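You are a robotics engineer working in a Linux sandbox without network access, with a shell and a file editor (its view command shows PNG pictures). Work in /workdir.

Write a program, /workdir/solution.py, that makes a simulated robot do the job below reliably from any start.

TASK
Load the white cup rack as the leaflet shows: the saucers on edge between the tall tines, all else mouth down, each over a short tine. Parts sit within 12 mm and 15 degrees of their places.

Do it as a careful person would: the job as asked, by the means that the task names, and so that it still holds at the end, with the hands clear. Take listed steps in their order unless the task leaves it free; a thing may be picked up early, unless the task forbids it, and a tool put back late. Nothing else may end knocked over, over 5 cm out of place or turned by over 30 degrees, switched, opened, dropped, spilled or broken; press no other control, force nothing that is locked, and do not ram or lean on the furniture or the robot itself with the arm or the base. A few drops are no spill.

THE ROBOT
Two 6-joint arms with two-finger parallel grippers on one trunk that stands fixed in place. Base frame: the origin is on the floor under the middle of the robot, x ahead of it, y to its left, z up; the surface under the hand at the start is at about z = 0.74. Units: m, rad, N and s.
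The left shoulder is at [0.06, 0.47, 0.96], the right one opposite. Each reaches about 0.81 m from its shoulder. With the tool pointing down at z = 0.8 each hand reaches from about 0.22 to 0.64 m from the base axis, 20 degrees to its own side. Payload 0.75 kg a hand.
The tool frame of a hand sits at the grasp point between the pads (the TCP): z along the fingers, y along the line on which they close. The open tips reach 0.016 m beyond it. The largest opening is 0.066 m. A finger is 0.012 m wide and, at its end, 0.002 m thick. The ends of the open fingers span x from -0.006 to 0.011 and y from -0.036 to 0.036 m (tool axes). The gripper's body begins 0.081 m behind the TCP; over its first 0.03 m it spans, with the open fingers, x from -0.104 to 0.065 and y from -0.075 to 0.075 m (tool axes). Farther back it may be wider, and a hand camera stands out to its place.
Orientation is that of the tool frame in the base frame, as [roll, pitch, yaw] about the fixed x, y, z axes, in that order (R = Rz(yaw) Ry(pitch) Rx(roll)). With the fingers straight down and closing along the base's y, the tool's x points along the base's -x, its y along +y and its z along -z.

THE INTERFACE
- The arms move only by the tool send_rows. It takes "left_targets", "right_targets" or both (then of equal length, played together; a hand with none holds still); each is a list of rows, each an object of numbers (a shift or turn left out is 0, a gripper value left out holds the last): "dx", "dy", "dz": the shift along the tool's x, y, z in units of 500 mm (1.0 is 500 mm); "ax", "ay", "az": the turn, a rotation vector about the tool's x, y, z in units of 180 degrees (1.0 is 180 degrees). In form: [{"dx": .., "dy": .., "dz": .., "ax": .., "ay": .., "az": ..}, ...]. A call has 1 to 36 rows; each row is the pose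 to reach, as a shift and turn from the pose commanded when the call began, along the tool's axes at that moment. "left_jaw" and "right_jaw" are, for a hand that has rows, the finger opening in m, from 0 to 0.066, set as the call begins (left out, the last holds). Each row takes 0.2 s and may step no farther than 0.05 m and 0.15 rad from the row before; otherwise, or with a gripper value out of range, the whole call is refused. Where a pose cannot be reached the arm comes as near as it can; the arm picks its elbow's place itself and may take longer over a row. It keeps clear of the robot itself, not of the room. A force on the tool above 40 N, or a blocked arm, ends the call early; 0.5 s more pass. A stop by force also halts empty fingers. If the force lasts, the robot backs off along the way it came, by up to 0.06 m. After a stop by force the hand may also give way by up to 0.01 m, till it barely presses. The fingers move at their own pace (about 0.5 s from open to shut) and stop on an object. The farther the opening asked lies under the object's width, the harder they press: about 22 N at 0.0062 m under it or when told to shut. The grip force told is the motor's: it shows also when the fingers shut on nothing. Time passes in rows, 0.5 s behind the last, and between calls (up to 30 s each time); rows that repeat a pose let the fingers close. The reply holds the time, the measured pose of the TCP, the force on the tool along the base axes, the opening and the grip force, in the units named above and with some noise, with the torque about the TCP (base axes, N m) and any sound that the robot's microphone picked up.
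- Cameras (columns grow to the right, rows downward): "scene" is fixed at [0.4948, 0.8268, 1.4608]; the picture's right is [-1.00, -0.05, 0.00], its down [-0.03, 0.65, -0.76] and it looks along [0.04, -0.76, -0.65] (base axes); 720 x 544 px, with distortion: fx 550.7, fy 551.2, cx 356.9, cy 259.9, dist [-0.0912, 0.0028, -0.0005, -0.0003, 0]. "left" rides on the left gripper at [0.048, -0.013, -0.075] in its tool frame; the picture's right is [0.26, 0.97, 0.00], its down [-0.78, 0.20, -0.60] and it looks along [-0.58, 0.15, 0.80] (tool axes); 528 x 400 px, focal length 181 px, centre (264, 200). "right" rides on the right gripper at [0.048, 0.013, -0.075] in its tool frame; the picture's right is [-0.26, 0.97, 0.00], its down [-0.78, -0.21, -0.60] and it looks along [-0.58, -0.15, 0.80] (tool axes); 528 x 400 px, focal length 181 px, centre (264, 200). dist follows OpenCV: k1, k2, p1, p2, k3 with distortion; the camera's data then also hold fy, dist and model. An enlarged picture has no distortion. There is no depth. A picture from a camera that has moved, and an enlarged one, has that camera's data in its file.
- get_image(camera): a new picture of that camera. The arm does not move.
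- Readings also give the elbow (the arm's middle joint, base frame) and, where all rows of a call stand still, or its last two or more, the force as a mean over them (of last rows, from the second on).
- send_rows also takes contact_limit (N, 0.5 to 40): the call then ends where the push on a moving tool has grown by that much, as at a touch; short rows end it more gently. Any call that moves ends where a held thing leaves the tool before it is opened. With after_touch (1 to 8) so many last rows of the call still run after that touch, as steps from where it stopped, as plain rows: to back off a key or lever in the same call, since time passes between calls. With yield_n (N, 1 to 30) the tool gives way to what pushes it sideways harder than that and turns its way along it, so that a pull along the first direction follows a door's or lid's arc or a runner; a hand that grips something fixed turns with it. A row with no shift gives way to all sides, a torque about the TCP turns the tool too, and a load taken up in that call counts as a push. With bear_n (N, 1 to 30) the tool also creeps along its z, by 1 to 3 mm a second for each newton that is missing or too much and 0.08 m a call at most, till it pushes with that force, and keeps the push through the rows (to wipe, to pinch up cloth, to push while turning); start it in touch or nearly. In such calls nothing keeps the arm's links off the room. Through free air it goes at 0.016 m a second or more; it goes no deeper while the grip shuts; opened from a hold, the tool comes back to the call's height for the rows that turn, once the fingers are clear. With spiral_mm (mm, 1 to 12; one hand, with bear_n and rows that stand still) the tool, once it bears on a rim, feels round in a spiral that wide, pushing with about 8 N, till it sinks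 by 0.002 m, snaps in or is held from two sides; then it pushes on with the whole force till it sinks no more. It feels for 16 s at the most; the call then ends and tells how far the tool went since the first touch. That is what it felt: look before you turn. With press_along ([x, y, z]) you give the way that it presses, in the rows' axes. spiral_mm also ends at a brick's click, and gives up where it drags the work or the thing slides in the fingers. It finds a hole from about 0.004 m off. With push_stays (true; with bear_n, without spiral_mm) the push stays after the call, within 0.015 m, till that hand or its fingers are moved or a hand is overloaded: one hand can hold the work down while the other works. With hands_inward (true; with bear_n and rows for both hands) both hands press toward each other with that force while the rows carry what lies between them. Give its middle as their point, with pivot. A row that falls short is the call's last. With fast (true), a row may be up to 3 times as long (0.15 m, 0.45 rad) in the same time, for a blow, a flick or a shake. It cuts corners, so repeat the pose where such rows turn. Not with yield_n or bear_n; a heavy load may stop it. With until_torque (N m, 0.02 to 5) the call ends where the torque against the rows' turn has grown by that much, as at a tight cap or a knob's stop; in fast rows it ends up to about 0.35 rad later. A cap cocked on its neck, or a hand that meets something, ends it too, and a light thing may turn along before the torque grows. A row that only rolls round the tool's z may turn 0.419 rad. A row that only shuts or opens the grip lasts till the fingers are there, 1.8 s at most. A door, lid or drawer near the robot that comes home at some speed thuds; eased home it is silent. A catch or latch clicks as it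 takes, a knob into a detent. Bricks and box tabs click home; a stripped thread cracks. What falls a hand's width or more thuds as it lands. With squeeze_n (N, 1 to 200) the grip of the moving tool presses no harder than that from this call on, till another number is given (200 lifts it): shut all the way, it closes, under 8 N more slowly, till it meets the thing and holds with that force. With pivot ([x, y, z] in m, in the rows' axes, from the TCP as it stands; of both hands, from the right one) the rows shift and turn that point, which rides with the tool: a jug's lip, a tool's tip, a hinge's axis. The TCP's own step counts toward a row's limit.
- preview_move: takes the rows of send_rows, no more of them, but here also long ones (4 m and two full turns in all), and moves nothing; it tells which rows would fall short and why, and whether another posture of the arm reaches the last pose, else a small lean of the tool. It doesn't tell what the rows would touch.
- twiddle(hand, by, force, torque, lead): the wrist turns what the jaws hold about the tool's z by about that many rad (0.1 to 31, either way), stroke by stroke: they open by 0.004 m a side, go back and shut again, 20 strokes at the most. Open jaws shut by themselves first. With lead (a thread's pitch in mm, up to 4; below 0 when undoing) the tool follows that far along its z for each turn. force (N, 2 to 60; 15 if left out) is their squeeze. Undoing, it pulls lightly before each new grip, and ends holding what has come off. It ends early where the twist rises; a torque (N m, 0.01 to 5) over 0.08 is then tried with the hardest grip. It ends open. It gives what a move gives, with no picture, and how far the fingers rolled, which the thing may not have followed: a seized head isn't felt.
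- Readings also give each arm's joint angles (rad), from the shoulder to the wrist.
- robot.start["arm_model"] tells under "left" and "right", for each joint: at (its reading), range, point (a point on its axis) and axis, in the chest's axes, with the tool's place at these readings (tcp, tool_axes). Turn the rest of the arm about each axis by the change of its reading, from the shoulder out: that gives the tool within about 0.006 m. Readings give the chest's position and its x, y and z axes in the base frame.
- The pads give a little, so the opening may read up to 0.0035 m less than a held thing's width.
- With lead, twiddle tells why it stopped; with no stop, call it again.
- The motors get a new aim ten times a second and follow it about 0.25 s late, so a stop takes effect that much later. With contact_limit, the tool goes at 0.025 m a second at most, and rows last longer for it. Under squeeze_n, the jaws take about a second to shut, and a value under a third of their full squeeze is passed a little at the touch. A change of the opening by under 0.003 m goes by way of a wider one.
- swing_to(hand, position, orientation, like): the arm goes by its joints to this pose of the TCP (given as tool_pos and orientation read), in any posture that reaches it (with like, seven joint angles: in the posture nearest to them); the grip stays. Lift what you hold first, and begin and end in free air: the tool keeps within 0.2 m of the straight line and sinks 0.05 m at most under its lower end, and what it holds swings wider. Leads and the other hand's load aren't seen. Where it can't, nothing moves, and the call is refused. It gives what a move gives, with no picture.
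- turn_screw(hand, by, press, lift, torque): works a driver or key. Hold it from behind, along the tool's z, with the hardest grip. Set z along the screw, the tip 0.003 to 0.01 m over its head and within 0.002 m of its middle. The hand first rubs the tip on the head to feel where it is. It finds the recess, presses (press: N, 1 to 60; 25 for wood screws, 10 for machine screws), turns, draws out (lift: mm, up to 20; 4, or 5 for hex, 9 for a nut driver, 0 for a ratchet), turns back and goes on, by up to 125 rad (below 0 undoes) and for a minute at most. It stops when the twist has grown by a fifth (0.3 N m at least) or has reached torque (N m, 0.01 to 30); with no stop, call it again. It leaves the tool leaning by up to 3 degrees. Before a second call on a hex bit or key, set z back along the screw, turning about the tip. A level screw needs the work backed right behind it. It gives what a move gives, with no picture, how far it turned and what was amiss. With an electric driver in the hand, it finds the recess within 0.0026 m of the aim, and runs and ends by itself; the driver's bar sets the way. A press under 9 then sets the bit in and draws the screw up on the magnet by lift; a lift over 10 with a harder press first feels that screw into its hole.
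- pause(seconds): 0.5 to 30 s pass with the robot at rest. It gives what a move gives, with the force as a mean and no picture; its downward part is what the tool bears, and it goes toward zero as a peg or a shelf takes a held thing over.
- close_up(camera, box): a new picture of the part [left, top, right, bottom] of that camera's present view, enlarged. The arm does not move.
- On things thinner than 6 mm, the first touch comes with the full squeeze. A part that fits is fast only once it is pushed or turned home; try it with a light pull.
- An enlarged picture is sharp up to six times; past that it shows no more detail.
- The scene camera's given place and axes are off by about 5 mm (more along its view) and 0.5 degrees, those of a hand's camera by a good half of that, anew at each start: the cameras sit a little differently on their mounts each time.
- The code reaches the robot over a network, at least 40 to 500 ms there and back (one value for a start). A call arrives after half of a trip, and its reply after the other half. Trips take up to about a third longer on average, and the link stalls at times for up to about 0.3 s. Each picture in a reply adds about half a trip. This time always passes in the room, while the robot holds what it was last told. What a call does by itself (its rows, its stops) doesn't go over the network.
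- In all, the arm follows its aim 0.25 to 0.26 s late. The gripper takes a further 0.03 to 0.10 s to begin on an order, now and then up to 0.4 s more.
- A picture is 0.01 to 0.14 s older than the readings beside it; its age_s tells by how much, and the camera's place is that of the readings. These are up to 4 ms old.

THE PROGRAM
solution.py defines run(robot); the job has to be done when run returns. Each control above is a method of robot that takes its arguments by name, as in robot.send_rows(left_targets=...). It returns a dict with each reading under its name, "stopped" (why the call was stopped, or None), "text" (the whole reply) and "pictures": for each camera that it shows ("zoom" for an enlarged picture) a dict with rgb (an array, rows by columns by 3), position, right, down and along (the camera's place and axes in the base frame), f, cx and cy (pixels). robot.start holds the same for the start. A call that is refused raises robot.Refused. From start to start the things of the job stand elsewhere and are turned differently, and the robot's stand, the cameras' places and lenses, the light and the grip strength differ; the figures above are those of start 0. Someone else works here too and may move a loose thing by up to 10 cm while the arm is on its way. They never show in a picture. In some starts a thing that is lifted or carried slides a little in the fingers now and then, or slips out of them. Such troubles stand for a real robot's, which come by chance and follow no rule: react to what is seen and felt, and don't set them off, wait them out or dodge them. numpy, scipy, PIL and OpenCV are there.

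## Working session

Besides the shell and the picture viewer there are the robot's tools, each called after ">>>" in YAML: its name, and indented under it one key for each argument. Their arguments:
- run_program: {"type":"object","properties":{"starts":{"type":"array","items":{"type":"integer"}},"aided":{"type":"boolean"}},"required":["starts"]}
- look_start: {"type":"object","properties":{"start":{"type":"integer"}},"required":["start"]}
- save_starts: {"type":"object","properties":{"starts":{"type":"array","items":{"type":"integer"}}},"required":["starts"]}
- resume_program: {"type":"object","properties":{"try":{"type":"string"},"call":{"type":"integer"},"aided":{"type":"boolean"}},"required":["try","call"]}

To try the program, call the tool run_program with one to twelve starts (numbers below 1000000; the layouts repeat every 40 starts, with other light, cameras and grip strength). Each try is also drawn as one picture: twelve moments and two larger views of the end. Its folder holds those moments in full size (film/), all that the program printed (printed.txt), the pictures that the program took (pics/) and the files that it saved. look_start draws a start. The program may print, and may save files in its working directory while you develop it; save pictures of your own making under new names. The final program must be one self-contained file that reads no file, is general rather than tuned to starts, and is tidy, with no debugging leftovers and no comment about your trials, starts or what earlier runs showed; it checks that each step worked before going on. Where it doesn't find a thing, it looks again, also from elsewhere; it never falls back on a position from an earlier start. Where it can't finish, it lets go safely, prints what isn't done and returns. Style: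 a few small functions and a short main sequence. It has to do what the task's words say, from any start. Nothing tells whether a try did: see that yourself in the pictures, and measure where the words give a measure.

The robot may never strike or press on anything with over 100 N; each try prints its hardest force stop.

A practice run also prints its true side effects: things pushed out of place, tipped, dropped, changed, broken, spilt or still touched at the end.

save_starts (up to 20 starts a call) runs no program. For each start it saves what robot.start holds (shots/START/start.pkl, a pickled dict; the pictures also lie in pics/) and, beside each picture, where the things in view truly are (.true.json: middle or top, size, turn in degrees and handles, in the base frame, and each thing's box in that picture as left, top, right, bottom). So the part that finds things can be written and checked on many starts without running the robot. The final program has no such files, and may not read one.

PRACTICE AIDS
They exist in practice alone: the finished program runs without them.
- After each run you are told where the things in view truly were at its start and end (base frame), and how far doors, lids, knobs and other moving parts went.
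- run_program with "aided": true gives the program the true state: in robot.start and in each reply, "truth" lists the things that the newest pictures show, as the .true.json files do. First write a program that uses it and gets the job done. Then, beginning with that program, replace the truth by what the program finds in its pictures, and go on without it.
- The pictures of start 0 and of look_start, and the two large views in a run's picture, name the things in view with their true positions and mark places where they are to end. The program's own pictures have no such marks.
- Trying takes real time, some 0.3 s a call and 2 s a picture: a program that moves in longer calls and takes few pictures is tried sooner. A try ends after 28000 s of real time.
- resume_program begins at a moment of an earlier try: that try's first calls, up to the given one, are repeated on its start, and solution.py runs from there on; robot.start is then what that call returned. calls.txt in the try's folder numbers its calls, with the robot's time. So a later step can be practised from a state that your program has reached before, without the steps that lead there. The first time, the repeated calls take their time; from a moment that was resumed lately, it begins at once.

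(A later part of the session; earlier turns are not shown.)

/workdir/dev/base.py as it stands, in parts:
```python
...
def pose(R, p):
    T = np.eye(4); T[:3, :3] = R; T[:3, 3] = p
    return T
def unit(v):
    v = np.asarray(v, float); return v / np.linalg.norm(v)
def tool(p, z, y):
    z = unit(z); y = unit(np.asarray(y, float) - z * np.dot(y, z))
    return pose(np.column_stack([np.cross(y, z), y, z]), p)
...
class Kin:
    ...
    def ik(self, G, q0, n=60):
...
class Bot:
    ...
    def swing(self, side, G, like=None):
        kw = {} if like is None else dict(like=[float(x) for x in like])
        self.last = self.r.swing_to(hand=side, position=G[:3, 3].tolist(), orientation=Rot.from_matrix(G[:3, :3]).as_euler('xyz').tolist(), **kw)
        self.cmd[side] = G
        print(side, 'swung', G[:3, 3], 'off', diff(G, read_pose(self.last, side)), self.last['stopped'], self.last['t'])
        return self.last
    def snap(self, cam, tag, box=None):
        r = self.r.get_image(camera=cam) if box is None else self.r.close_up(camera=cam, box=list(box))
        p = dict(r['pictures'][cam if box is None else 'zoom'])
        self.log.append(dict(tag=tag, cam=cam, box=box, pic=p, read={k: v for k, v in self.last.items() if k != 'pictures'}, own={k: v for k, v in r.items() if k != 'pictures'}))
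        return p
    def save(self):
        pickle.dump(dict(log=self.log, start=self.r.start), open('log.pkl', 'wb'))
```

>>> run_program:
  starts: [0]

```text
start 0: the program ran to its end; ended at 16 s after 14 calls; force stops 0; side effects: none; picture: runs/005_start0/film.png
truly, at the start (base frame, m): espresso saucer middle [0.62, 0.449, 0.808], turned -90.0 degrees; espresso saucer middle [0.62, 0.403, 0.808], turned -90.0 degrees; espresso saucer middle [0.62, 0.357, 0.808], turned -90.0 degrees; espresso saucer middle [0.62, 0.311, 0.808], turned -90.0 degrees; espresso cup middle [0.505, 0.43, 0.775], turned -90.0 degrees; espresso cup middle [0.505, 0.335, 0.775], turned -90.0 degrees; espresso cup middle [0.413, 0.43, 0.775], turned -90.0 degrees; espresso cup middle [0.393, 0.352, 0.775], turned 76.0 degrees; shot glass middle [0.657, -0.191, 0.778], turned 22.0 degrees; shot glass middle [0.779, -0.284, 0.76], turned 104.0 degrees; shot glass middle [0.573, -0.225, 0.778], turned -90.0 degrees; shot glass middle [0.629, -0.446, 0.77], turned 159.0 degrees; egg cup middle [0.488, -0.23, 0.77], turned -90.0 degrees; egg cup middle [0.488, -0.322, 0.77], turned -90.0 degrees; egg cup middle [0.406, -0.23, 0.77], turned -90.0 degrees; egg cup middle [0.406, -0.322, 0.77], turned -90.0 degrees
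truly, at the end (base frame, m): espresso saucer middle [0.62, 0.449, 0.808], turned -90.0 degrees; espresso saucer middle [0.62, 0.403, 0.808], turned -90.0 degrees; espresso saucer middle [0.62, 0.357, 0.808], turned -90.0 degrees; espresso saucer middle [0.62, 0.311, 0.808], turned -90.0 degrees; espresso cup middle [0.505, 0.43, 0.775], turned -90.0 degrees; espresso cup middle [0.505, 0.335, 0.775], turned -90.0 degrees; espresso cup middle [0.413, 0.43, 0.775], turned -90.0 degrees; espresso cup middle [0.393, 0.352, 0.775], turned 76.0 degrees; shot glass middle [0.657, -0.191, 0.778], turned 22.0 degrees; shot glass middle [0.779, -0.284, 0.76], turned 104.0 degrees; shot glass middle [0.573, -0.225, 0.778], turned -90.0 degrees; shot glass middle [0.629, -0.446, 0.77], turned 159.0 degrees; egg cup middle [0.488, -0.23, 0.77], turned -90.0 degrees; egg cup middle [0.488, -0.322, 0.77], turned -90.0 degrees; egg cup middle [0.406, -0.23, 0.77], turned -90.0 degrees; egg cup middle [0.406, -0.322, 0.77], turned -90.0 degrees
rque', 'left_width', 'left_grasp_force', 'left_joint angles', 'left_elbow', 'right_tool_pos', 'right_orientation', 'right_force', 'right_mean force', 'right_wrist_torque', 'right_width', 'right_grasp_force', 'right_joint angles', 'right_elbow', "left joints allow a turn about the tool's z of", 'chest position', 'chest axes', 'pictures'] 0.3749830722808838
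[ 0.   0.1 -0.1  0.   0.   0. ]
right swung [ 0.3  -0.4   1.05] off [ 3.3  2.3 -5.4 -0.3  0.9  0. ] None 3.3
t: 3.3
left_tool_pos: [0.2624, 0.1243, 1.0875]
left_orientation: [3.133, -0.003, 3.142]
left_force: [0.1, -0.5, 1.5]
left_wrist_torque: [0.02, -0.03, 0.06]
left_width: 0.0661
left_grasp_force: 0.1
left_joint angles: [1.042, 0.155, 0.0, 1.281, 0.0, 1.716, 1.04]
left_elbow: [0.1159, 0.3791, 1.2482]
right_tool_pos: [0.3033, -0.3977, 1.0446]
right_orientation: [-3.136, -0.016, -3.141]
right_force: [11.6, 4.7, 4.5]
right_wrist_torque: [0.03, -0.34, -0.04]
right_width: 0.0661
right_grasp_force: 0.1
right_joint angles: [0.29, -0.333, 0.0, 1.967, 0.0, 1.525, 0.288]
right_elbow: [0.0193, -0.4816, 1.2607]
chest position: [0.0, 0.0001, 0.9599]
chest axes: [[1.0, -0.0001, 0.0], [0.0001, 1.0, 0.0], [0.0, 0.0, 1.0]]
left at [0.55 0.05 0.96] off [-52.2  12.8  21.7  -0.1   3.7  -0.1] None [] 5.6
left at [0.55 0.05 0.96] off [-50.8  13.1  13.    0.6   3.9  -0.2] None [] 6.9
left at [0.55 0.05 0.96] off [-50.2  12.5   9.8   0.7   4.   -0.2] None [] 9.7
left at [0.45 0.05 0.93] off [-50.7  12.2  14.8   1.    3.8  -0. ] None [] 11.3
left at [0.3  0.4  1.05] off [-43.5  10.1  32.6  -1.    3.4  -0.3] None [] 14.2
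left hand would fall short: row 1 (row 1: the arm is stretched; short by 0.184 m and 0.0 rad; no clear posture reaches the last pose from here)
t: 15.5
left_tool_pos: [0.2556, 0.4125, 1.082]
left_orientation: [-3.128, -0.059, 3.14]
left_force: [8.3, -1.2, 1.8]
left_mean force: [7.92, -1.26, 3.52]
left_wrist_torque: [-0.15, -0.12, -0.01]
left_width: 0.0658
left_grasp_force: 0.0
left_joint angles: [0.26, -0.475, 0.0, 1.953, 0.028, 1.717, 0.26]
left_elbow: [-0.0228, 0.4935, 1.2547]
right_tool_pos: [0.301, -0.3991, 1.0437]
right_orientation: [-3.137, -0.021, 3.14]
right_force: [7.3, 3.1, 0.8]
right_mean force: [6.9, 2.93, 0.71]
right_wrist_torque: [-0.01, -0.18, -0.03]
right_width: 0.0661
right_grasp_force: 0.0
right_joint angles: [0.286, -0.34, 0.0, 1.976, 0.0, 1.527, 0.286]
right_elbow: [0.0183, -0.4819, 1.2618]
chest position: [0.0, 0.0001, 0.9599]
chest axes: [[1.0, 0.0, 0.0], [0.0, 1.0, 0.0], [0.0, 0.0, 1.0]]
```

```bash
cd /workdir; ls runs/*/ | tail -12; d=$(ls -d runs/* | tail -1); ls $d/pics; cat $d/printed.txt; cat $d/calls.txt
```

```text
pics
printed.txt
solution.py

runs/005_start0/:
calls.txt
film
film.png
log.pkl
pics
printed.txt
solution.py
000_left.json
000_left.png
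000_right.json
000_right.png
000_scene.json
000_scene.png
006_left.json
006_left.png
008_left.json
008_left.png
012_left.json
012_left.png
014_scene.json
014_scene.png
t: 0.9
left_tool_pos: [0.2624, 0.1243, 1.0876]
left_orientation: [3.133, -0.003, 3.142]
left_force: [1.1, -1.9, 1.5]
left_mean force: [0.5, -1.87, 1.57]
left_wrist_torque: [0.07, 0.01, 0.03]
left_width: 0.0661
left_grasp_force: 0.0
left_joint angles: [1.042, 0.155, 0.0, 1.281, 0.0, 1.716, 1.04]
left_elbow: [0.1159, 0.3791, 1.2482]
right_tool_pos: [0.3436, -0.0846, 0.9766]
right_orientation: [-3.131, -0.009, -3.138]
right_force: [-1.8, -2.6, -1.4]
right_mean force: [-1.43, -2.89, -1.28]
right_wrist_torque: [0.18, 0.0, -0.03]
right_width: 0.0661
right_grasp_force: 0.1
right_joint angles: [0.937, 0.445, 0.0, 1.222, 0.0, 1.489, 0.934]
right_elbow: [0.1664, -0.3217, 1.2051]
left joints allow a turn about the tool's z of: [4.014, -1.92]
chest position: [0.0, 0.0001, 0.9599]
chest axes: [[1.0, 0.0, 0.0], [0.0, 1.0, 0.0], [0.0, 0.0, 1.0]] ['stopped', 'text', 't', 'left_tool_pos', 'left_orientation', 'left_force', 'left_mean force', 'left_wrist_torque', 'left_width', 'left_grasp_force', 'left_joint angles', 'left_elbow', 'right_tool_pos', 'right_orientation', 'right_force', 'right_mean force', 'right_wrist_torque', 'right_width', 'right_grasp_force', 'right_joint angles', 'right_elbow', "left joints allow a turn about the tool's z of", 'chest position', 'chest axes', 'pictures'] 0.3749830722808838
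[ 0.   0.1 -0.1  0.   0.   0. ]
right swung [ 0.3  -0.4   1.05] off [ 3.3  2.3 -5.4 -0.3  0.9  0. ] None 3.3
t: 3.3
left_tool_pos: [0.2624, 0.1243, 1.0875]
left_orientation: [3.133, -0.003, 3.142]
left_force: [0.1, -0.5, 1.5]
left_wrist_torque: [0.02, -0.03, 0.06]
left_width: 0.0661
left_grasp_force: 0.1
left_joint angles: [1.042, 0.155, 0.0, 1.281, 0.0, 1.716, 1.04]
left_elbow: [0.1159, 0.3791, 1.2482]
right_tool_pos: [0.3033, -0.3977, 1.0446]
right_orientation: [-3.136, -0.016, -3.141]
right_force: [11.6, 4.7, 4.5]
right_wrist_torque: [0.03, -0.34, -0.04]
right_width: 0.0661
right_grasp_force: 0.1
right_joint angles: [0.29, -0.333, 0.0, 1.967, 0.0, 1.525, 0.288]
right_elbow: [0.0193, -0.4816, 1.2607]
chest position: [0.0, 0.0001, 0.9599]
chest axes: [[1.0, -0.0001, 0.0], [0.0001, 1.0, 0.0], [0.0, 0.0, 1.0]]
left at [0.55 0.05 0.96] off [-52.2  12.8  21.7  -0.1   3.7  -0.1] None [] 5.6
left at [0.55 0.05 0.96] off [-50.8  13.1  13.    0.6   3.9  -0.2] None [] 6.9
left at [0.55 0.05 0.96] off [-50.2  12.5   9.8   0.7   4.   -0.2] None [] 9.7
left at [0.45 0.05 0.93] off [-50.7  12.2  14.8   1.    3.8  -0. ] None [] 11.3
left at [0.3  0.4  1.05] off [-43.5  10.1  32.6  -1.    3.4  -0.3] None [] 14.2
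left hand would fall short: row 1 (row 1: the arm is stretched; short by 0.184 m and 0.0 rad; no clear posture reaches the last pose from here)
t: 15.5
left_tool_pos: [0.2556, 0.4125, 1.082]
left_orientation: [-3.128, -0.059, 3.14]
left_force: [8.3, -1.2, 1.8]
left_mean force: [7.92, -1.26, 3.52]
left_wrist_torque: [-0.15, -0.12, -0.01]
left_width: 0.0658
left_grasp_force: 0.0
left_joint angles: [0.26, -0.475, 0.0, 1.953, 0.028, 1.717, 0.26]
left_elbow: [-0.0228, 0.4935, 1.2547]
right_tool_pos: [0.301, -0.3991, 1.0437]
right_orientation: [-3.137, -0.021, 3.14]
right_force: [7.3, 3.1, 0.8]
right_mean force: [6.9, 2.93, 0.71]
right_wrist_torque: [-0.01, -0.18, -0.03]
right_width: 0.0661
right_grasp_force: 0.0
right_joint angles: [0.286, -0.34, 0.0, 1.976, 0.0, 1.527, 0.286]
right_elbow: [0.0183, -0.4819, 1.2618]
chest position: [0.0, 0.0001, 0.9599]
chest axes: [[1.0, 0.0, 0.0], [0.0, 1.0, 0.0], [0.0, 0.0, 1.0]]
1 0.9 s send_rows
2 1.7 s send_rows
3 3.3 s swing_to
4 5.6 s send_rows
5 5.7 s get_image
6 6.9 s send_rows
7 7.0 s get_image
8 9.7 s send_rows
9 11.3 s send_rows
10 11.4 s get_image
11 14.2 s send_rows
12 14.3 s get_image
13 14.5 s preview_move
14 15.5 s pause
```

```bash
cd /workdir; python3 -c "
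import cv2,numpy as np
d='runs/005_start0/pics/'
cv2.imwrite('pics/v.png',np.hstack([cv2.imread(d+f) for f in ['006_left.png','008_left.png','012_left.png']]))"
```

```text
(no output)
```

View /workdir/pics/v.png

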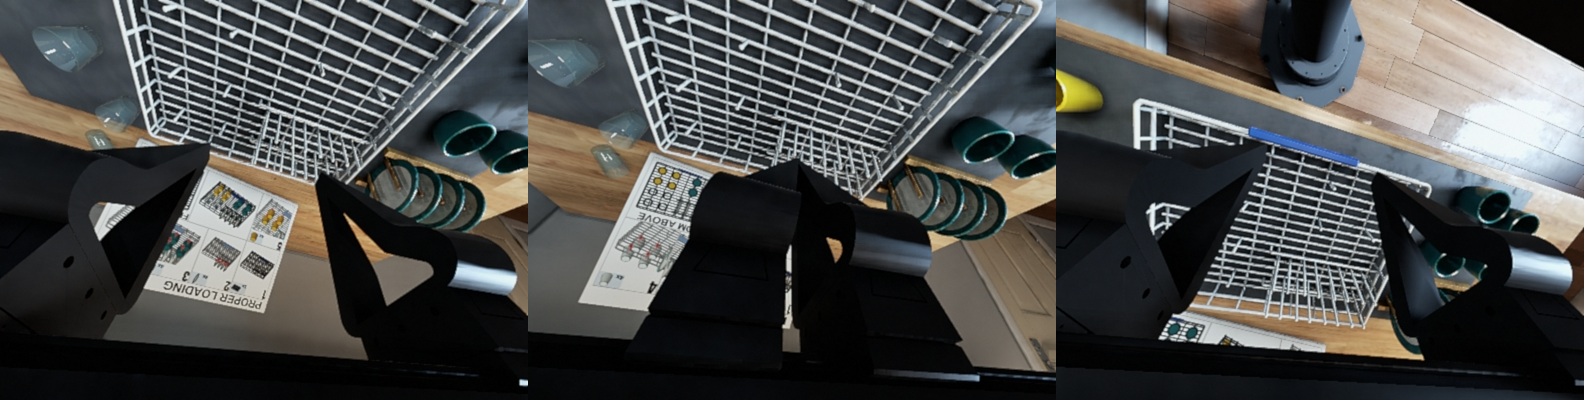

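```bash
cd /workdir; cat >> dev/base.py <<'EOF'

def project(p, X):
    d = np.asarray(X, float) - p['position']
    x, y, z = d @ p['right'], d @ p['down'], d @ p['along']
    x, y = x / z, y / z
    if 'dist' in p:
        k1, k2, p1, p2, k3 = p['dist']; r2 = x * x + y * y; g = 1 + r2 * (k1 + r2 * (k2 + r2 * k3))
        x, y = x * g + 2 * p1 * x * y + p2 * (r2 + 2 * x * x), y * g + p1 * (r2 + 2 * y * y) + 2 * p2 * x * y
    return np.stack([p['cx'] + p['f'] * x, p['cy'] + p.get('fy', p['f']) * y], -1)
def boxat(p, X, w):
    u, v = project(p, X); H, W = p['rgb'].shape[:2]; h = w * H / W
    l = np.clip(u - w / 2, 0, W - w); t = np.clip(v - h / 2, 0, H - h)
    return [float(l), float(t), float(l + w), float(t + h)]
EOF
cat > dev/e2.py <<'EOF'
def run(robot):
    b = Bot(robot)
    K = {s: Kin(robot.start, s) for s in ('left', 'right')}
    def go(side, p, z, y=[0, 1, 0], **kw):
        G = tool(p, z, y)
        q, e = K[side].ik(G, b.last[side + '_joint angles'])
        if e > 1e-3: print('unreachable', p, e); return
        b.swing(side, G, q)
    go('right', [.3, -.45, 1.05], [0, 0, -1])
    go('left', [.6, .05, 1.0], [1, 0, -.35])
    p = b.snap('left', 'leaf')
    b.snap('left', 'leaf', [140, 0, 400, 190])
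    for u in (170, 250, 330):
        for v in (20, 80):
            b.snap('left', 'leaf', [u, v, u + 92, v + 70])
    go('left', [.55, .05, 1.0], [.5, 0, -1])
    p = b.snap('left', 'rack'); b.snap('left', 'rack', [130, 0, 394, 200])
    go('left', [.5, .15, .97], [.3, -.5, -1], [1, 1, 0])
    p = b.snap('left', 'rack'); b.snap('left', 'rack', [130, 0, 394, 200])
    go('left', [.4, .05, .95], [1, 0, -1])
    p = b.snap('left', 'rack'); b.snap('left', 'rack', [130, 0, 394, 200])
    go('left', [.55, .25, .98], [0, -1, -1], [1, 0, 0])
    p = b.snap('left', 'rack'); b.snap('left', 'rack', [130, 0, 394, 200])
    go('left', [.62, .38, .97], [.2, 0, -1])
    p = b.snap('left', 'saucer'); b.snap('left', 'saucer', boxat(p, [.62, .38, .82], 200))
    go('left', [.45, .38, .9], [1, 0, -.5])
    p = b.snap('left', 'saucer'); b.snap('left', 'saucer', boxat(p, [.62, .38, .82], 200))
    go('left', [.30, .42, .87], [1, 0, -.5])
    p = b.snap('left', 'cup'); b.snap('left', 'cup', boxat(p, [.413, .43, .775], 200))
    go('left', [.3, .45, 1.05], [0, 0, -1])
    go('right', [.30, -.30, .87], [1, 0, -.5])
    p = b.snap('right', 'egg'); b.snap('right', 'egg', boxat(p, [.406, -.322, .77], 150))
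    go('right', [.50, -.44, .86], [1, 0, -.5])
    p = b.snap('right', 'glass'); b.snap('right', 'glass', boxat(p, [.629, -.446, .77], 150))
    go('right', [.7, -.30, .88], [1, 0.2, -1])
    p = b.snap('right', 'glass'); b.snap('right', 'glass', boxat(p, [.779, -.284, .76], 150))
    go('right', [.55, -.05, 1.0], [.5, 0, -1])
    p = b.snap('right', 'rack'); b.snap('right', 'rack', [130, 0, 394, 200])
    go('right', [.55, -.2, .98], [0, 1, -1], [-1, 0, 0])
    p = b.snap('right', 'rack'); b.snap('right', 'rack', [130, 0, 394, 200])
    go('right', [.3, -.45, 1.05], [0, 0, -1])
    for box in ([255, 195, 365, 285], [345, 195, 455, 285], [255, 275, 365, 365], [345, 275, 455, 365]):
        b.snap('scene', 'rack', box)
    b.save()
EOF
cat dev/base.py dev/e2.py > solution.py
```

```text
(no output)
```

>>> run_program:
  starts: [0]
  aided: true

```text
start 0: the program ran to its end; ended at 37 s after 48 calls; force stops 0; side effects: none; picture: runs/006_start0/film.png
truly, at the start (base frame, m): espresso saucer middle [0.62, 0.449, 0.808], turned -90.0 degrees; espresso saucer middle [0.62, 0.403, 0.808], turned -90.0 degrees; espresso saucer middle [0.62, 0.357, 0.808], turned -90.0 degrees; espresso saucer middle [0.62, 0.311, 0.808], turned -90.0 degrees; espresso cup middle [0.505, 0.43, 0.775], turned -90.0 degrees; espresso cup middle [0.505, 0.335, 0.775], turned -90.0 degrees; espresso cup middle [0.413, 0.43, 0.775], turned -90.0 degrees; espresso cup middle [0.393, 0.352, 0.775], turned 76.0 degrees; shot glass middle [0.657, -0.191, 0.778], turned 22.0 degrees; shot glass middle [0.779, -0.284, 0.76], turned 104.0 degrees; shot glass middle [0.573, -0.225, 0.778], turned -90.0 degrees; shot glass middle [0.629, -0.446, 0.77], turned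 159.0 degrees; egg cup middle [0.488, -0.23, 0.77], turned -90.0 degrees; egg cup middle [0.488, -0.322, 0.77], turned -90.0 degrees; egg cup middle [0.406, -0.23, 0.77], turned -90.0 degrees; egg cup middle [0.406, -0.322, 0.77], turned -90.0 degrees
truly, at the end (base frame, m): espresso saucer middle [0.62, 0.449, 0.808], turned -90.0 degrees; espresso saucer middle [0.62, 0.403, 0.808], turned -90.0 degrees; espresso saucer middle [0.62, 0.357, 0.808], turned -90.0 degrees; espresso saucer middle [0.62, 0.311, 0.808], turned -90.0 degrees; espresso cup middle [0.505, 0.43, 0.775], turned -90.0 degrees; espresso cup middle [0.505, 0.335, 0.775], turned -90.0 degrees; espresso cup middle [0.413, 0.43, 0.775], turned -90.0 degrees; espresso cup middle [0.393, 0.352, 0.775], turned 77.0 degrees; shot glass middle [0.657, -0.191, 0.778], turned 22.0 degrees; shot glass middle [0.779, -0.284, 0.76], turned 104.0 degrees; shot glass middle [0.619, -0.235, 0.768], turned -101.0 degrees; shot glass middle [0.629, -0.446, 0.77], turned 159.0 degrees; egg cup middle [0.488, -0.23, 0.77], turned -90.0 degrees; egg cup middle [0.488, -0.322, 0.77], turned -90.0 degrees; egg cup middle [0.406, -0.23, 0.77], turned -90.0 degrees; egg cup middle [0.406, -0.322, 0.77], turned -90.0 degrees
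right swung [ 0.3  -0.45  1.05] off [ 3.3  1.9 -5.2 -0.1  1.  -0.1] None 1.8
left swung [0.6  0.05 1.  ] off [ -2.9   0.4 -11.8   0.9   1.2   0.5] None 4.1
unreachable [0.55, 0.05, 1.0] 0.01647320678495474
left swung [0.5  0.15 0.97] off [ -1.3  -0.2 -23.6   1.7   2.1  -0. ] None 8.1
left swung [0.4  0.05 0.95] off [-0.4  1.1 -5.1  0.2  0.8  0.1] None 10.7
left swung [0.55 0.25 0.98] off [-2.8  0.3 -8.3  0.9  1.  -0.1] None 14.0
left swung [0.62 0.38 0.97] off [-2.6  0.7 -8.6 -0.1  1.3 -0.2] None 16.4
left swung [0.45 0.38 0.9 ] off [ -0.3   2.2 -10.3   0.7   1.5   0.3] None 20.3
unreachable [0.3, 0.42, 0.87] 0.010183921144384496
left swung [0.3  0.45 1.05] off [-2.1  0.1 -8.9  0.5  2.1  0.1] None 24.8
right swung [ 0.3  -0.3   0.87] off [ 1.2  0.8  1.4  0.3 -0.1 -0.4] None 27.6
unreachable [0.5, -0.44, 0.86] 0.004131423186577952
right swung [ 0.7  -0.3   0.88] off [ -6.1   0.  -11.7  -0.5   1.5   0.3] None 30.9
unreachable [0.55, -0.05, 1.0] 0.01484459448323712
right swung [ 0.55 -0.2   0.98] off [ -2.2  -0.3 -32.2  -1.5   3.3  -0.3] None 33.7
right swung [ 0.3  -0.45  1.05] off [ 3.8  1.9 -4.6  0.1  0.9  0.6] None 36.0
```

```bash
cd /workdir; cat > dev/mont.py <<'EOF'
import sys, pickle, cv2, numpy as np
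def mont(ims, cols, out='/workdir/pics/v.png', labels=None, scale=1):
    h=max(i.shape[0] for i in ims); w=max(i.shape[1] for i in ims); rows=-(-len(ims)//cols)
    M=np.zeros((rows*h,cols*w,3),np.uint8)
    for k,i in enumerate(ims):
        i=np.ascontiguousarray(i[...,::-1] if i.ndim==3 else np.dstack([i]*3)).copy()
        cv2.putText(i,str(labels[k] if labels else k),(4,18),0,.6,(0,0,255),2)
        M[k//cols*h:k//cols*h+i.shape[0],k%cols*w:k%cols*w+i.shape[1]]=i
    if scale!=1: M=cv2.resize(M,None,fx=scale,fy=scale,interpolation=cv2.INTER_AREA if scale<1 else cv2.INTER_CUBIC)
    cv2.imwrite(out,M)
if __name__=='__main__':
    L=pickle.load(open(sys.argv[1]+'/log.pkl','rb'))['log']
    idx=[int(a) for a in sys.argv[3:]]
    mont([L[i]['pic']['rgb'] for i in idx],int(sys.argv[2]),labels=idx)
EOF
python3 dev/mont.py runs/006_start0 3 0 1 2 3 4 5 6 7
```

```text
(no output)
```

View /workdir/pics/v.png

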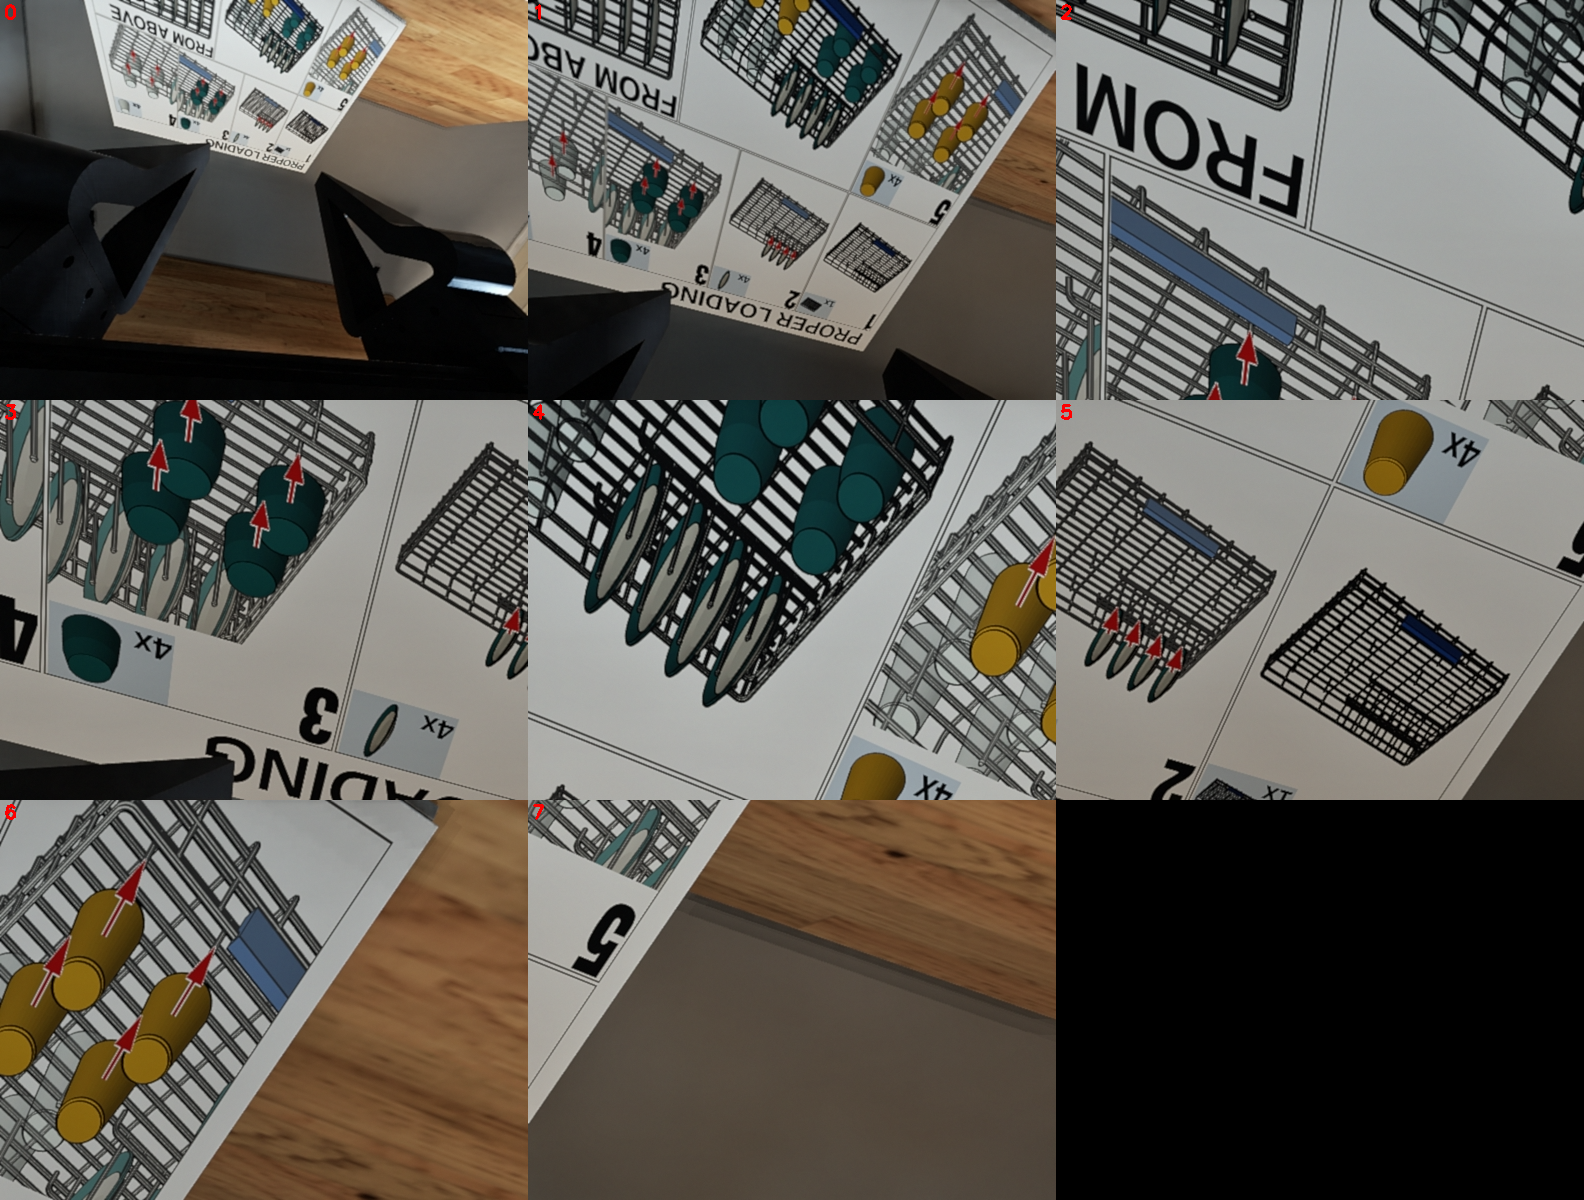

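```bash
cd /workdir; python3 dev/mont.py runs/006_start0 4 10 11 12 13 14 15 16 17 18 19 20 21 22 23 24 25 26 27 28 29 
```

```text
(no output)
```

View /workdir/pics/v.png

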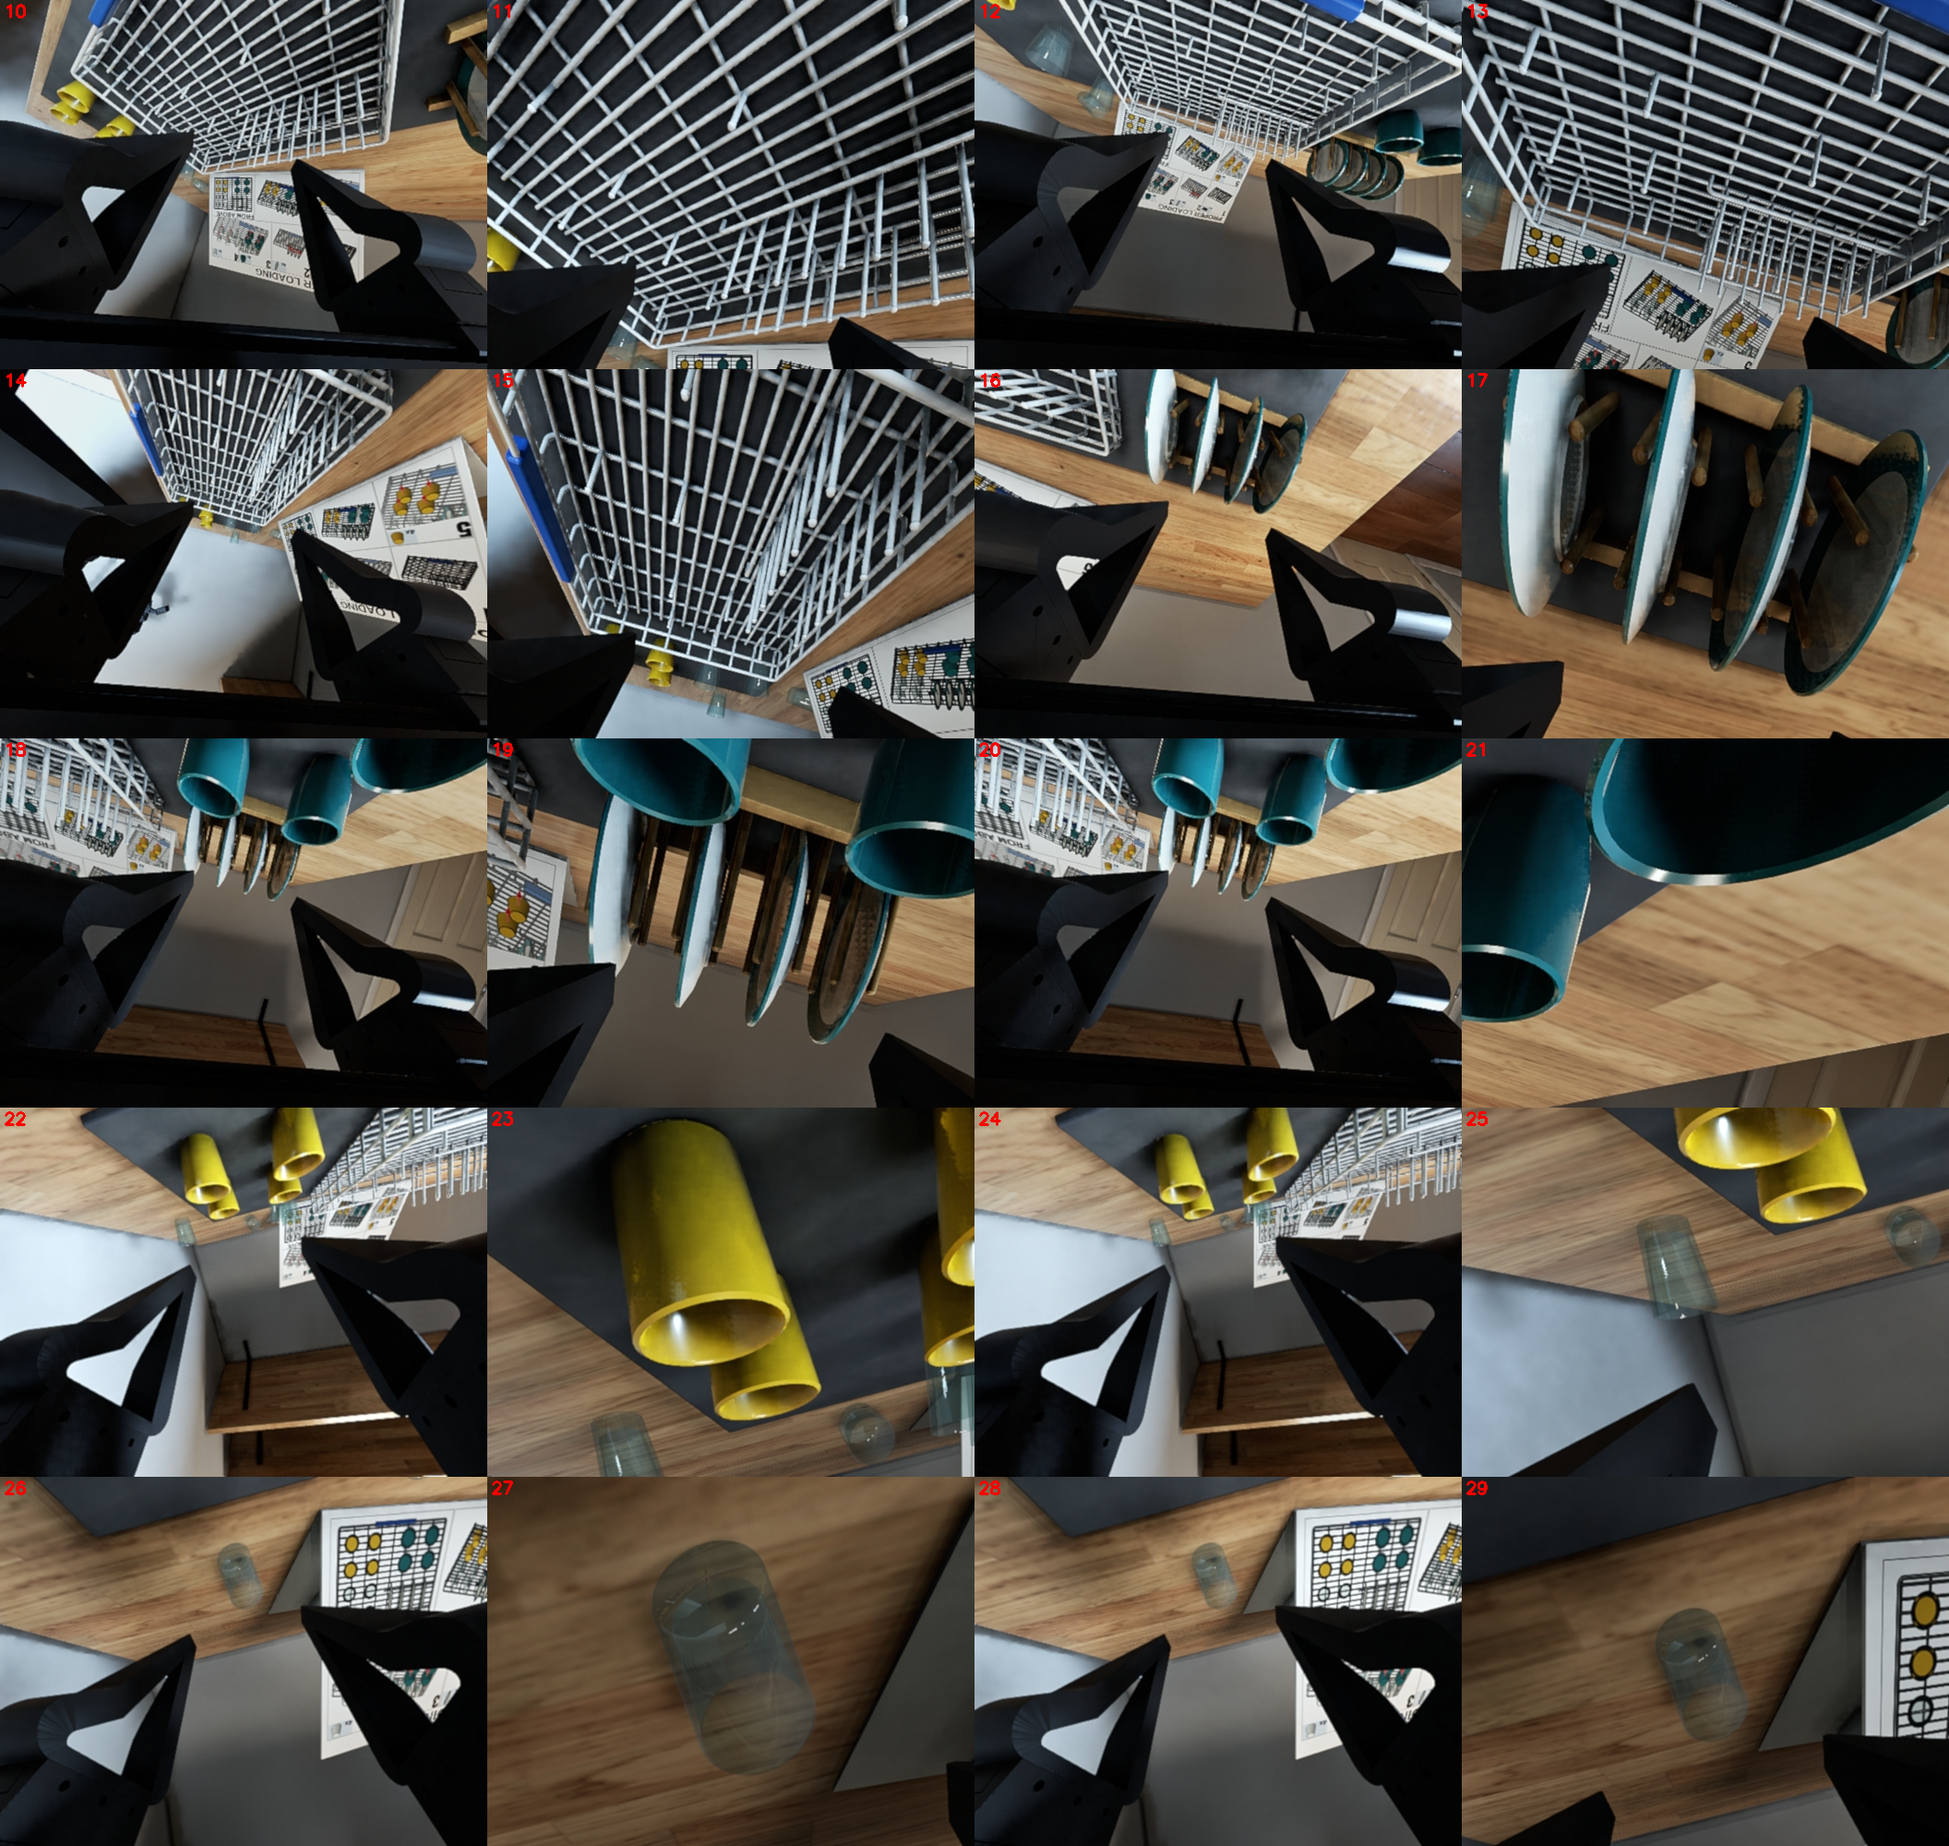

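```bash
cd /workdir; python3 dev/mont.py runs/006_start0 2 32 33 34 35
```

```text
(no output)
```

View /workdir/pics/v.png

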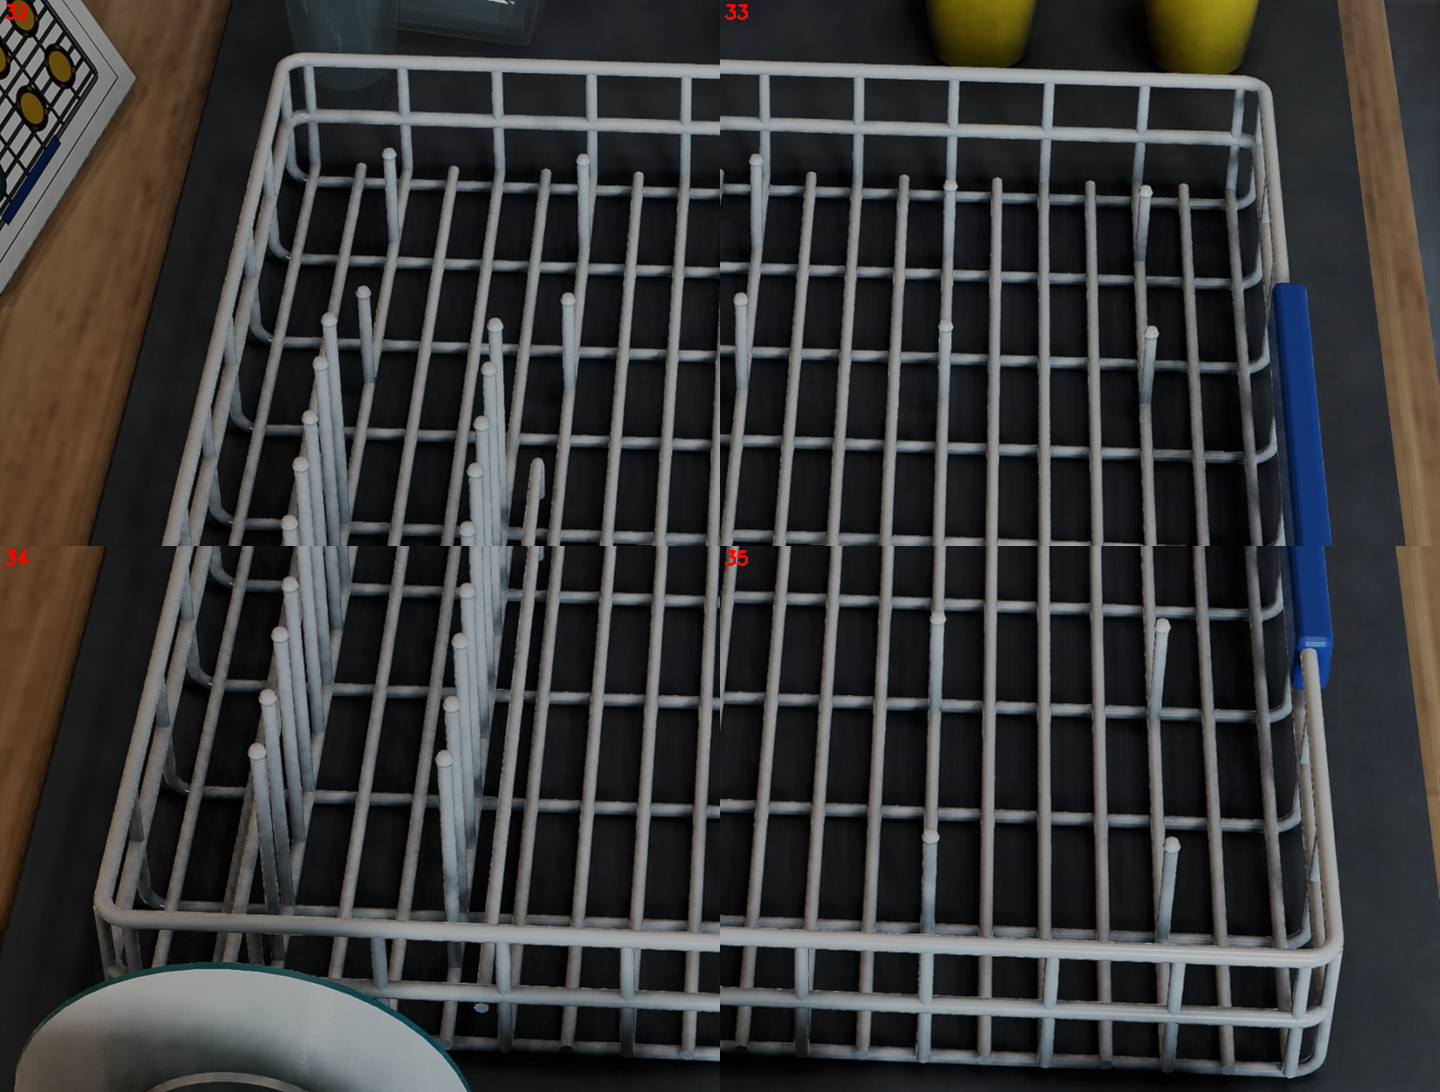

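```bash
cd /workdir; cat > dev/t1.py <<'EOF'
import sys; sys.path.insert(0,'dev')
from base import *
L=pickle.load(open('runs/006_start0/log.pkl','rb'))['log']
def back(i,u,v,z):
    p=L[i]['pic']; u-=720*((i-32)%2); v-=546*((i-32)//2)
    d=p['along']+p['right']*(u-p['cx'])/p['f']+p['down']*(v-p['cy'])/p['f']
    return (p['position']+d*(z-p['position'][2])/d[2]-[.528,.05,.748])*1000
def height(i,b,t,z=.755):
    B=back(i,*b,z); zs=np.arange(.76,.86,.0005)
    e=[np.linalg.norm(back(i,*t,zz)[:2]-B[:2]) for zz in zs]
    return B.round(1), zs[np.argmin(e)]-.748
for i,b,t in [(32,(393,240),(389,154)),(32,(583,247),(583,160)),(32,(369,381),(363,292)),(32,(569,389),(569,299)),(33,(950,250),(950,186)),(33,(1141,260),(1145,192)),(33,(944,398),(945,327)),(33,(1146,404),(1151,332)),(35,(935,712),(937,619)),(35,(1155,718),(1162,625)),(35,(927,930),(930,836)),(35,(1163,940),(1171,844))]:
    print(height(i,b,t))
for i,u,v in [(32,329,319),(32,320,362),(32,310,417),(32,301,464),(32,289,522),(34,290,583),(34,280,633),(34,268,696),(34,257,750),(32,495,325),(32,489,368),(32,482,423),(32,475,469),(32,467,527),(34,460,640),(34,452,704),(34,444,757)]:
    print(back(i,u,v,.836).round(1))
for z in (.79,.795,.80):
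  print(z,[back(i,u,v,z).round(1) for i,u,v in [(32,285,57),(33,1265,80),(34,100,912),(35,1338,952)]])
print('long',[back(32,u,v,.755)[0].round(1) for u,v in [(312,200),(357,200),(450,200),(495,200),(541,200),(637,200),(685,200)]],[back(33,u,v,.755)[0].round(1) for u,v in [(808,200),(857,200),(902,200),(996,200),(1044,200),(1091,200),(1185,210),(1235,220)]])
print('cross',[back(32,u,v,.751)[1].round(1) for u,v in [(600,190),(600,268),(600,352),(600,441),(600,533)]],[back(34,u,v,.751)[1].round(1) for u,v in [(600,597),(600,698),(600,804),(600,915)]])
print('handle',[back(i,u,v,.80).round(1) for i,u,v in [(33,1290,286),(35,1315,642)]])
print('rail',back(32,538,460,.77),back(32,540,497,.755),back(34,482,1008,.755))
EOF
python3 dev/t1.py
```

```text
(array([  97.4, -129.1,    7. ]), np.float64(0.04349999999999654))
(array([  31.6, -128.3,    7. ]), np.float64(0.043999999999996486))
(array([ 97.3, -53.5,   7. ]), np.float64(0.04449999999999643))
(array([ 31.5, -52.6,   7. ]), np.float64(0.044999999999996376))
(array([ -35.2, -129.9,    7. ]), np.float64(0.03449999999999753))
(array([-100.8, -127.4,    7. ]), np.float64(0.03599999999999737))
(array([-34.7, -51.2,   7. ]), np.float64(0.03699999999999726))
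(array([-100.4,  -51.4,    7. ]), np.float64(0.0374999999999972))
(array([-34.2,  66. ,   7. ]), np.float64(0.04549999999999632))
(array([-100.2,   65.3,    7. ]), np.float64(0.04549999999999632))
(array([-33.8, 152.7,   7. ]), np.float64(0.04549999999999632))
(array([-99.9, 153.2,   7. ]), np.float64(0.045999999999996266))
[97.4 13.9 88. ]
[97.6 33.9 88. ]
[97.5 58.5 88. ]
[97.5 78.8 88. ]
[ 97.8 103.1  88. ]
[ 97.7 103.1  88. ]
[ 97.8 123.3  88. ]
[ 97.8 147.8  88. ]
[ 98. 168.  88.]
[47.9 14.4 88. ]
[48.  34.2 88. ]
[48.  58.8 88. ]
[48.2 78.6 88. ]
[ 48.4 102.7  88. ]
[ 48.4 123.7  88. ]
[ 48.3 148.5  88. ]
[ 48.6 168.2  88. ]
0.79 [array([ 140.1, -187.2,   42. ]), array([-143.3, -186.7,   42. ]), array([141.5, 185.6,  42. ]), array([-142.8,  186.1,   42. ])]
0.795 [array([ 138.8, -180. ,   47. ]), array([-142.5, -179.5,   47. ]), array([140.2, 190.1,  47. ]), array([-142. ,  190.5,   47. ])]
0.8 [array([ 137.5, -172.8,   52. ]), array([-141.7, -172.3,   52. ]), array([138.9, 194.5,  52. ]), array([-141.2,  194.9,   52. ])]
long [np.float64(128.2), np.float64(112.5), np.float64(79.9), np.float64(64.1), np.float64(48.0), np.float64(14.3), np.float64(-2.5)] [np.float64(15.0), np.float64(-2.1), np.float64(-17.9), np.float64(-50.8), np.float64(-67.7), np.float64(-84.1), np.float64(-116.9), np.float64(-134.0)]
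cross [np.float64(-166.5), np.float64(-122.0), np.float64(-76.9), np.float64(-31.9), np.float64(11.8)] [np.float64(13.2), np.float64(58.3), np.float64(102.4), np.float64(145.6)]
handle [array([-143.5,  -58.6,   52. ]), array([-142.9,   77.5,   52. ])]
rail [37.5466 -0.2993 22.    ] [37.1799  0.3457  7.    ] [ 39.8113 184.5143   7.    ]
```

```bash
cd /workdir; cat > dev/e3.py <<'EOF'
import builtins, io
def run(robot):
    out = io.StringIO(); real = builtins.print
    globals()['print'] = lambda *a: real(*a, file=out)
    b = Bot(robot)
    K = {s: Kin(robot.start, s) for s in ('left', 'right')}
    sau = [t['centre'] for t in robot.start['truth'] if 'saucer' in t['name']]
    C = np.array([sau[0][0] - .092, max(s[1] for s in sau) - .399, .76])
    rng = np.random.default_rng(1)
    def go(side, G):
        q, e = K[side].ik(G, b.last[side + '_joint angles'])
        if e > 1e-3 or q[3] < .35: return False
        try: b.swing(side, G, q)
        except robot.Refused as e: print(e); return False
        return True
    go('right', tool([.3, -.45, 1.05], [0, 0, -1], [0, 1, 0]))
    for side, sg in (('left', 1), ('right', -1)):
        n = 0
        while n < 22:
            p = np.array([rng.uniform(.25, .62), sg * rng.uniform(-.05, .4), rng.uniform(.97, 1.1)])
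            z = unit(C + rng.uniform(-.06, .06, 3) * [1, 1, 0] - p)
            if z[2] > -.45: continue
            a = np.arctan2(p[1] - sg * .47, p[0] - .06) + rng.uniform(-1.6, 1.6)
            G = tool(p, z, [-np.sin(a), np.cos(a), 0])
            G = G @ pose(Rot.from_rotvec([0, -.15, 0]).as_matrix(), [0, 0, 0])
            if go(side, G):
                b.snap(side, 'cal'); n += 1
        go(side, tool([.3, sg * .45, 1.05], [0, 0, -1], [0, 1, 0]))
    p = b.snap('scene', 'scene')
    b.snap('scene', 'scene', boxat(p, C, 260))
    if go('left', tool([C[0] + .07, C[1] + .08, .97], [1, -.5, -.9], [0, 1, 0])):
        p = b.snap('left', 'leaf')
        for w in (150, 88):
            b.snap('left', 'leaf', boxat(p, C + [.30, -.20, .04], w))
    b.save(); open('out.txt', 'w').write(out.getvalue())
EOF
cat dev/base.py dev/e3.py > solution.py
```

```text
(no output)
```

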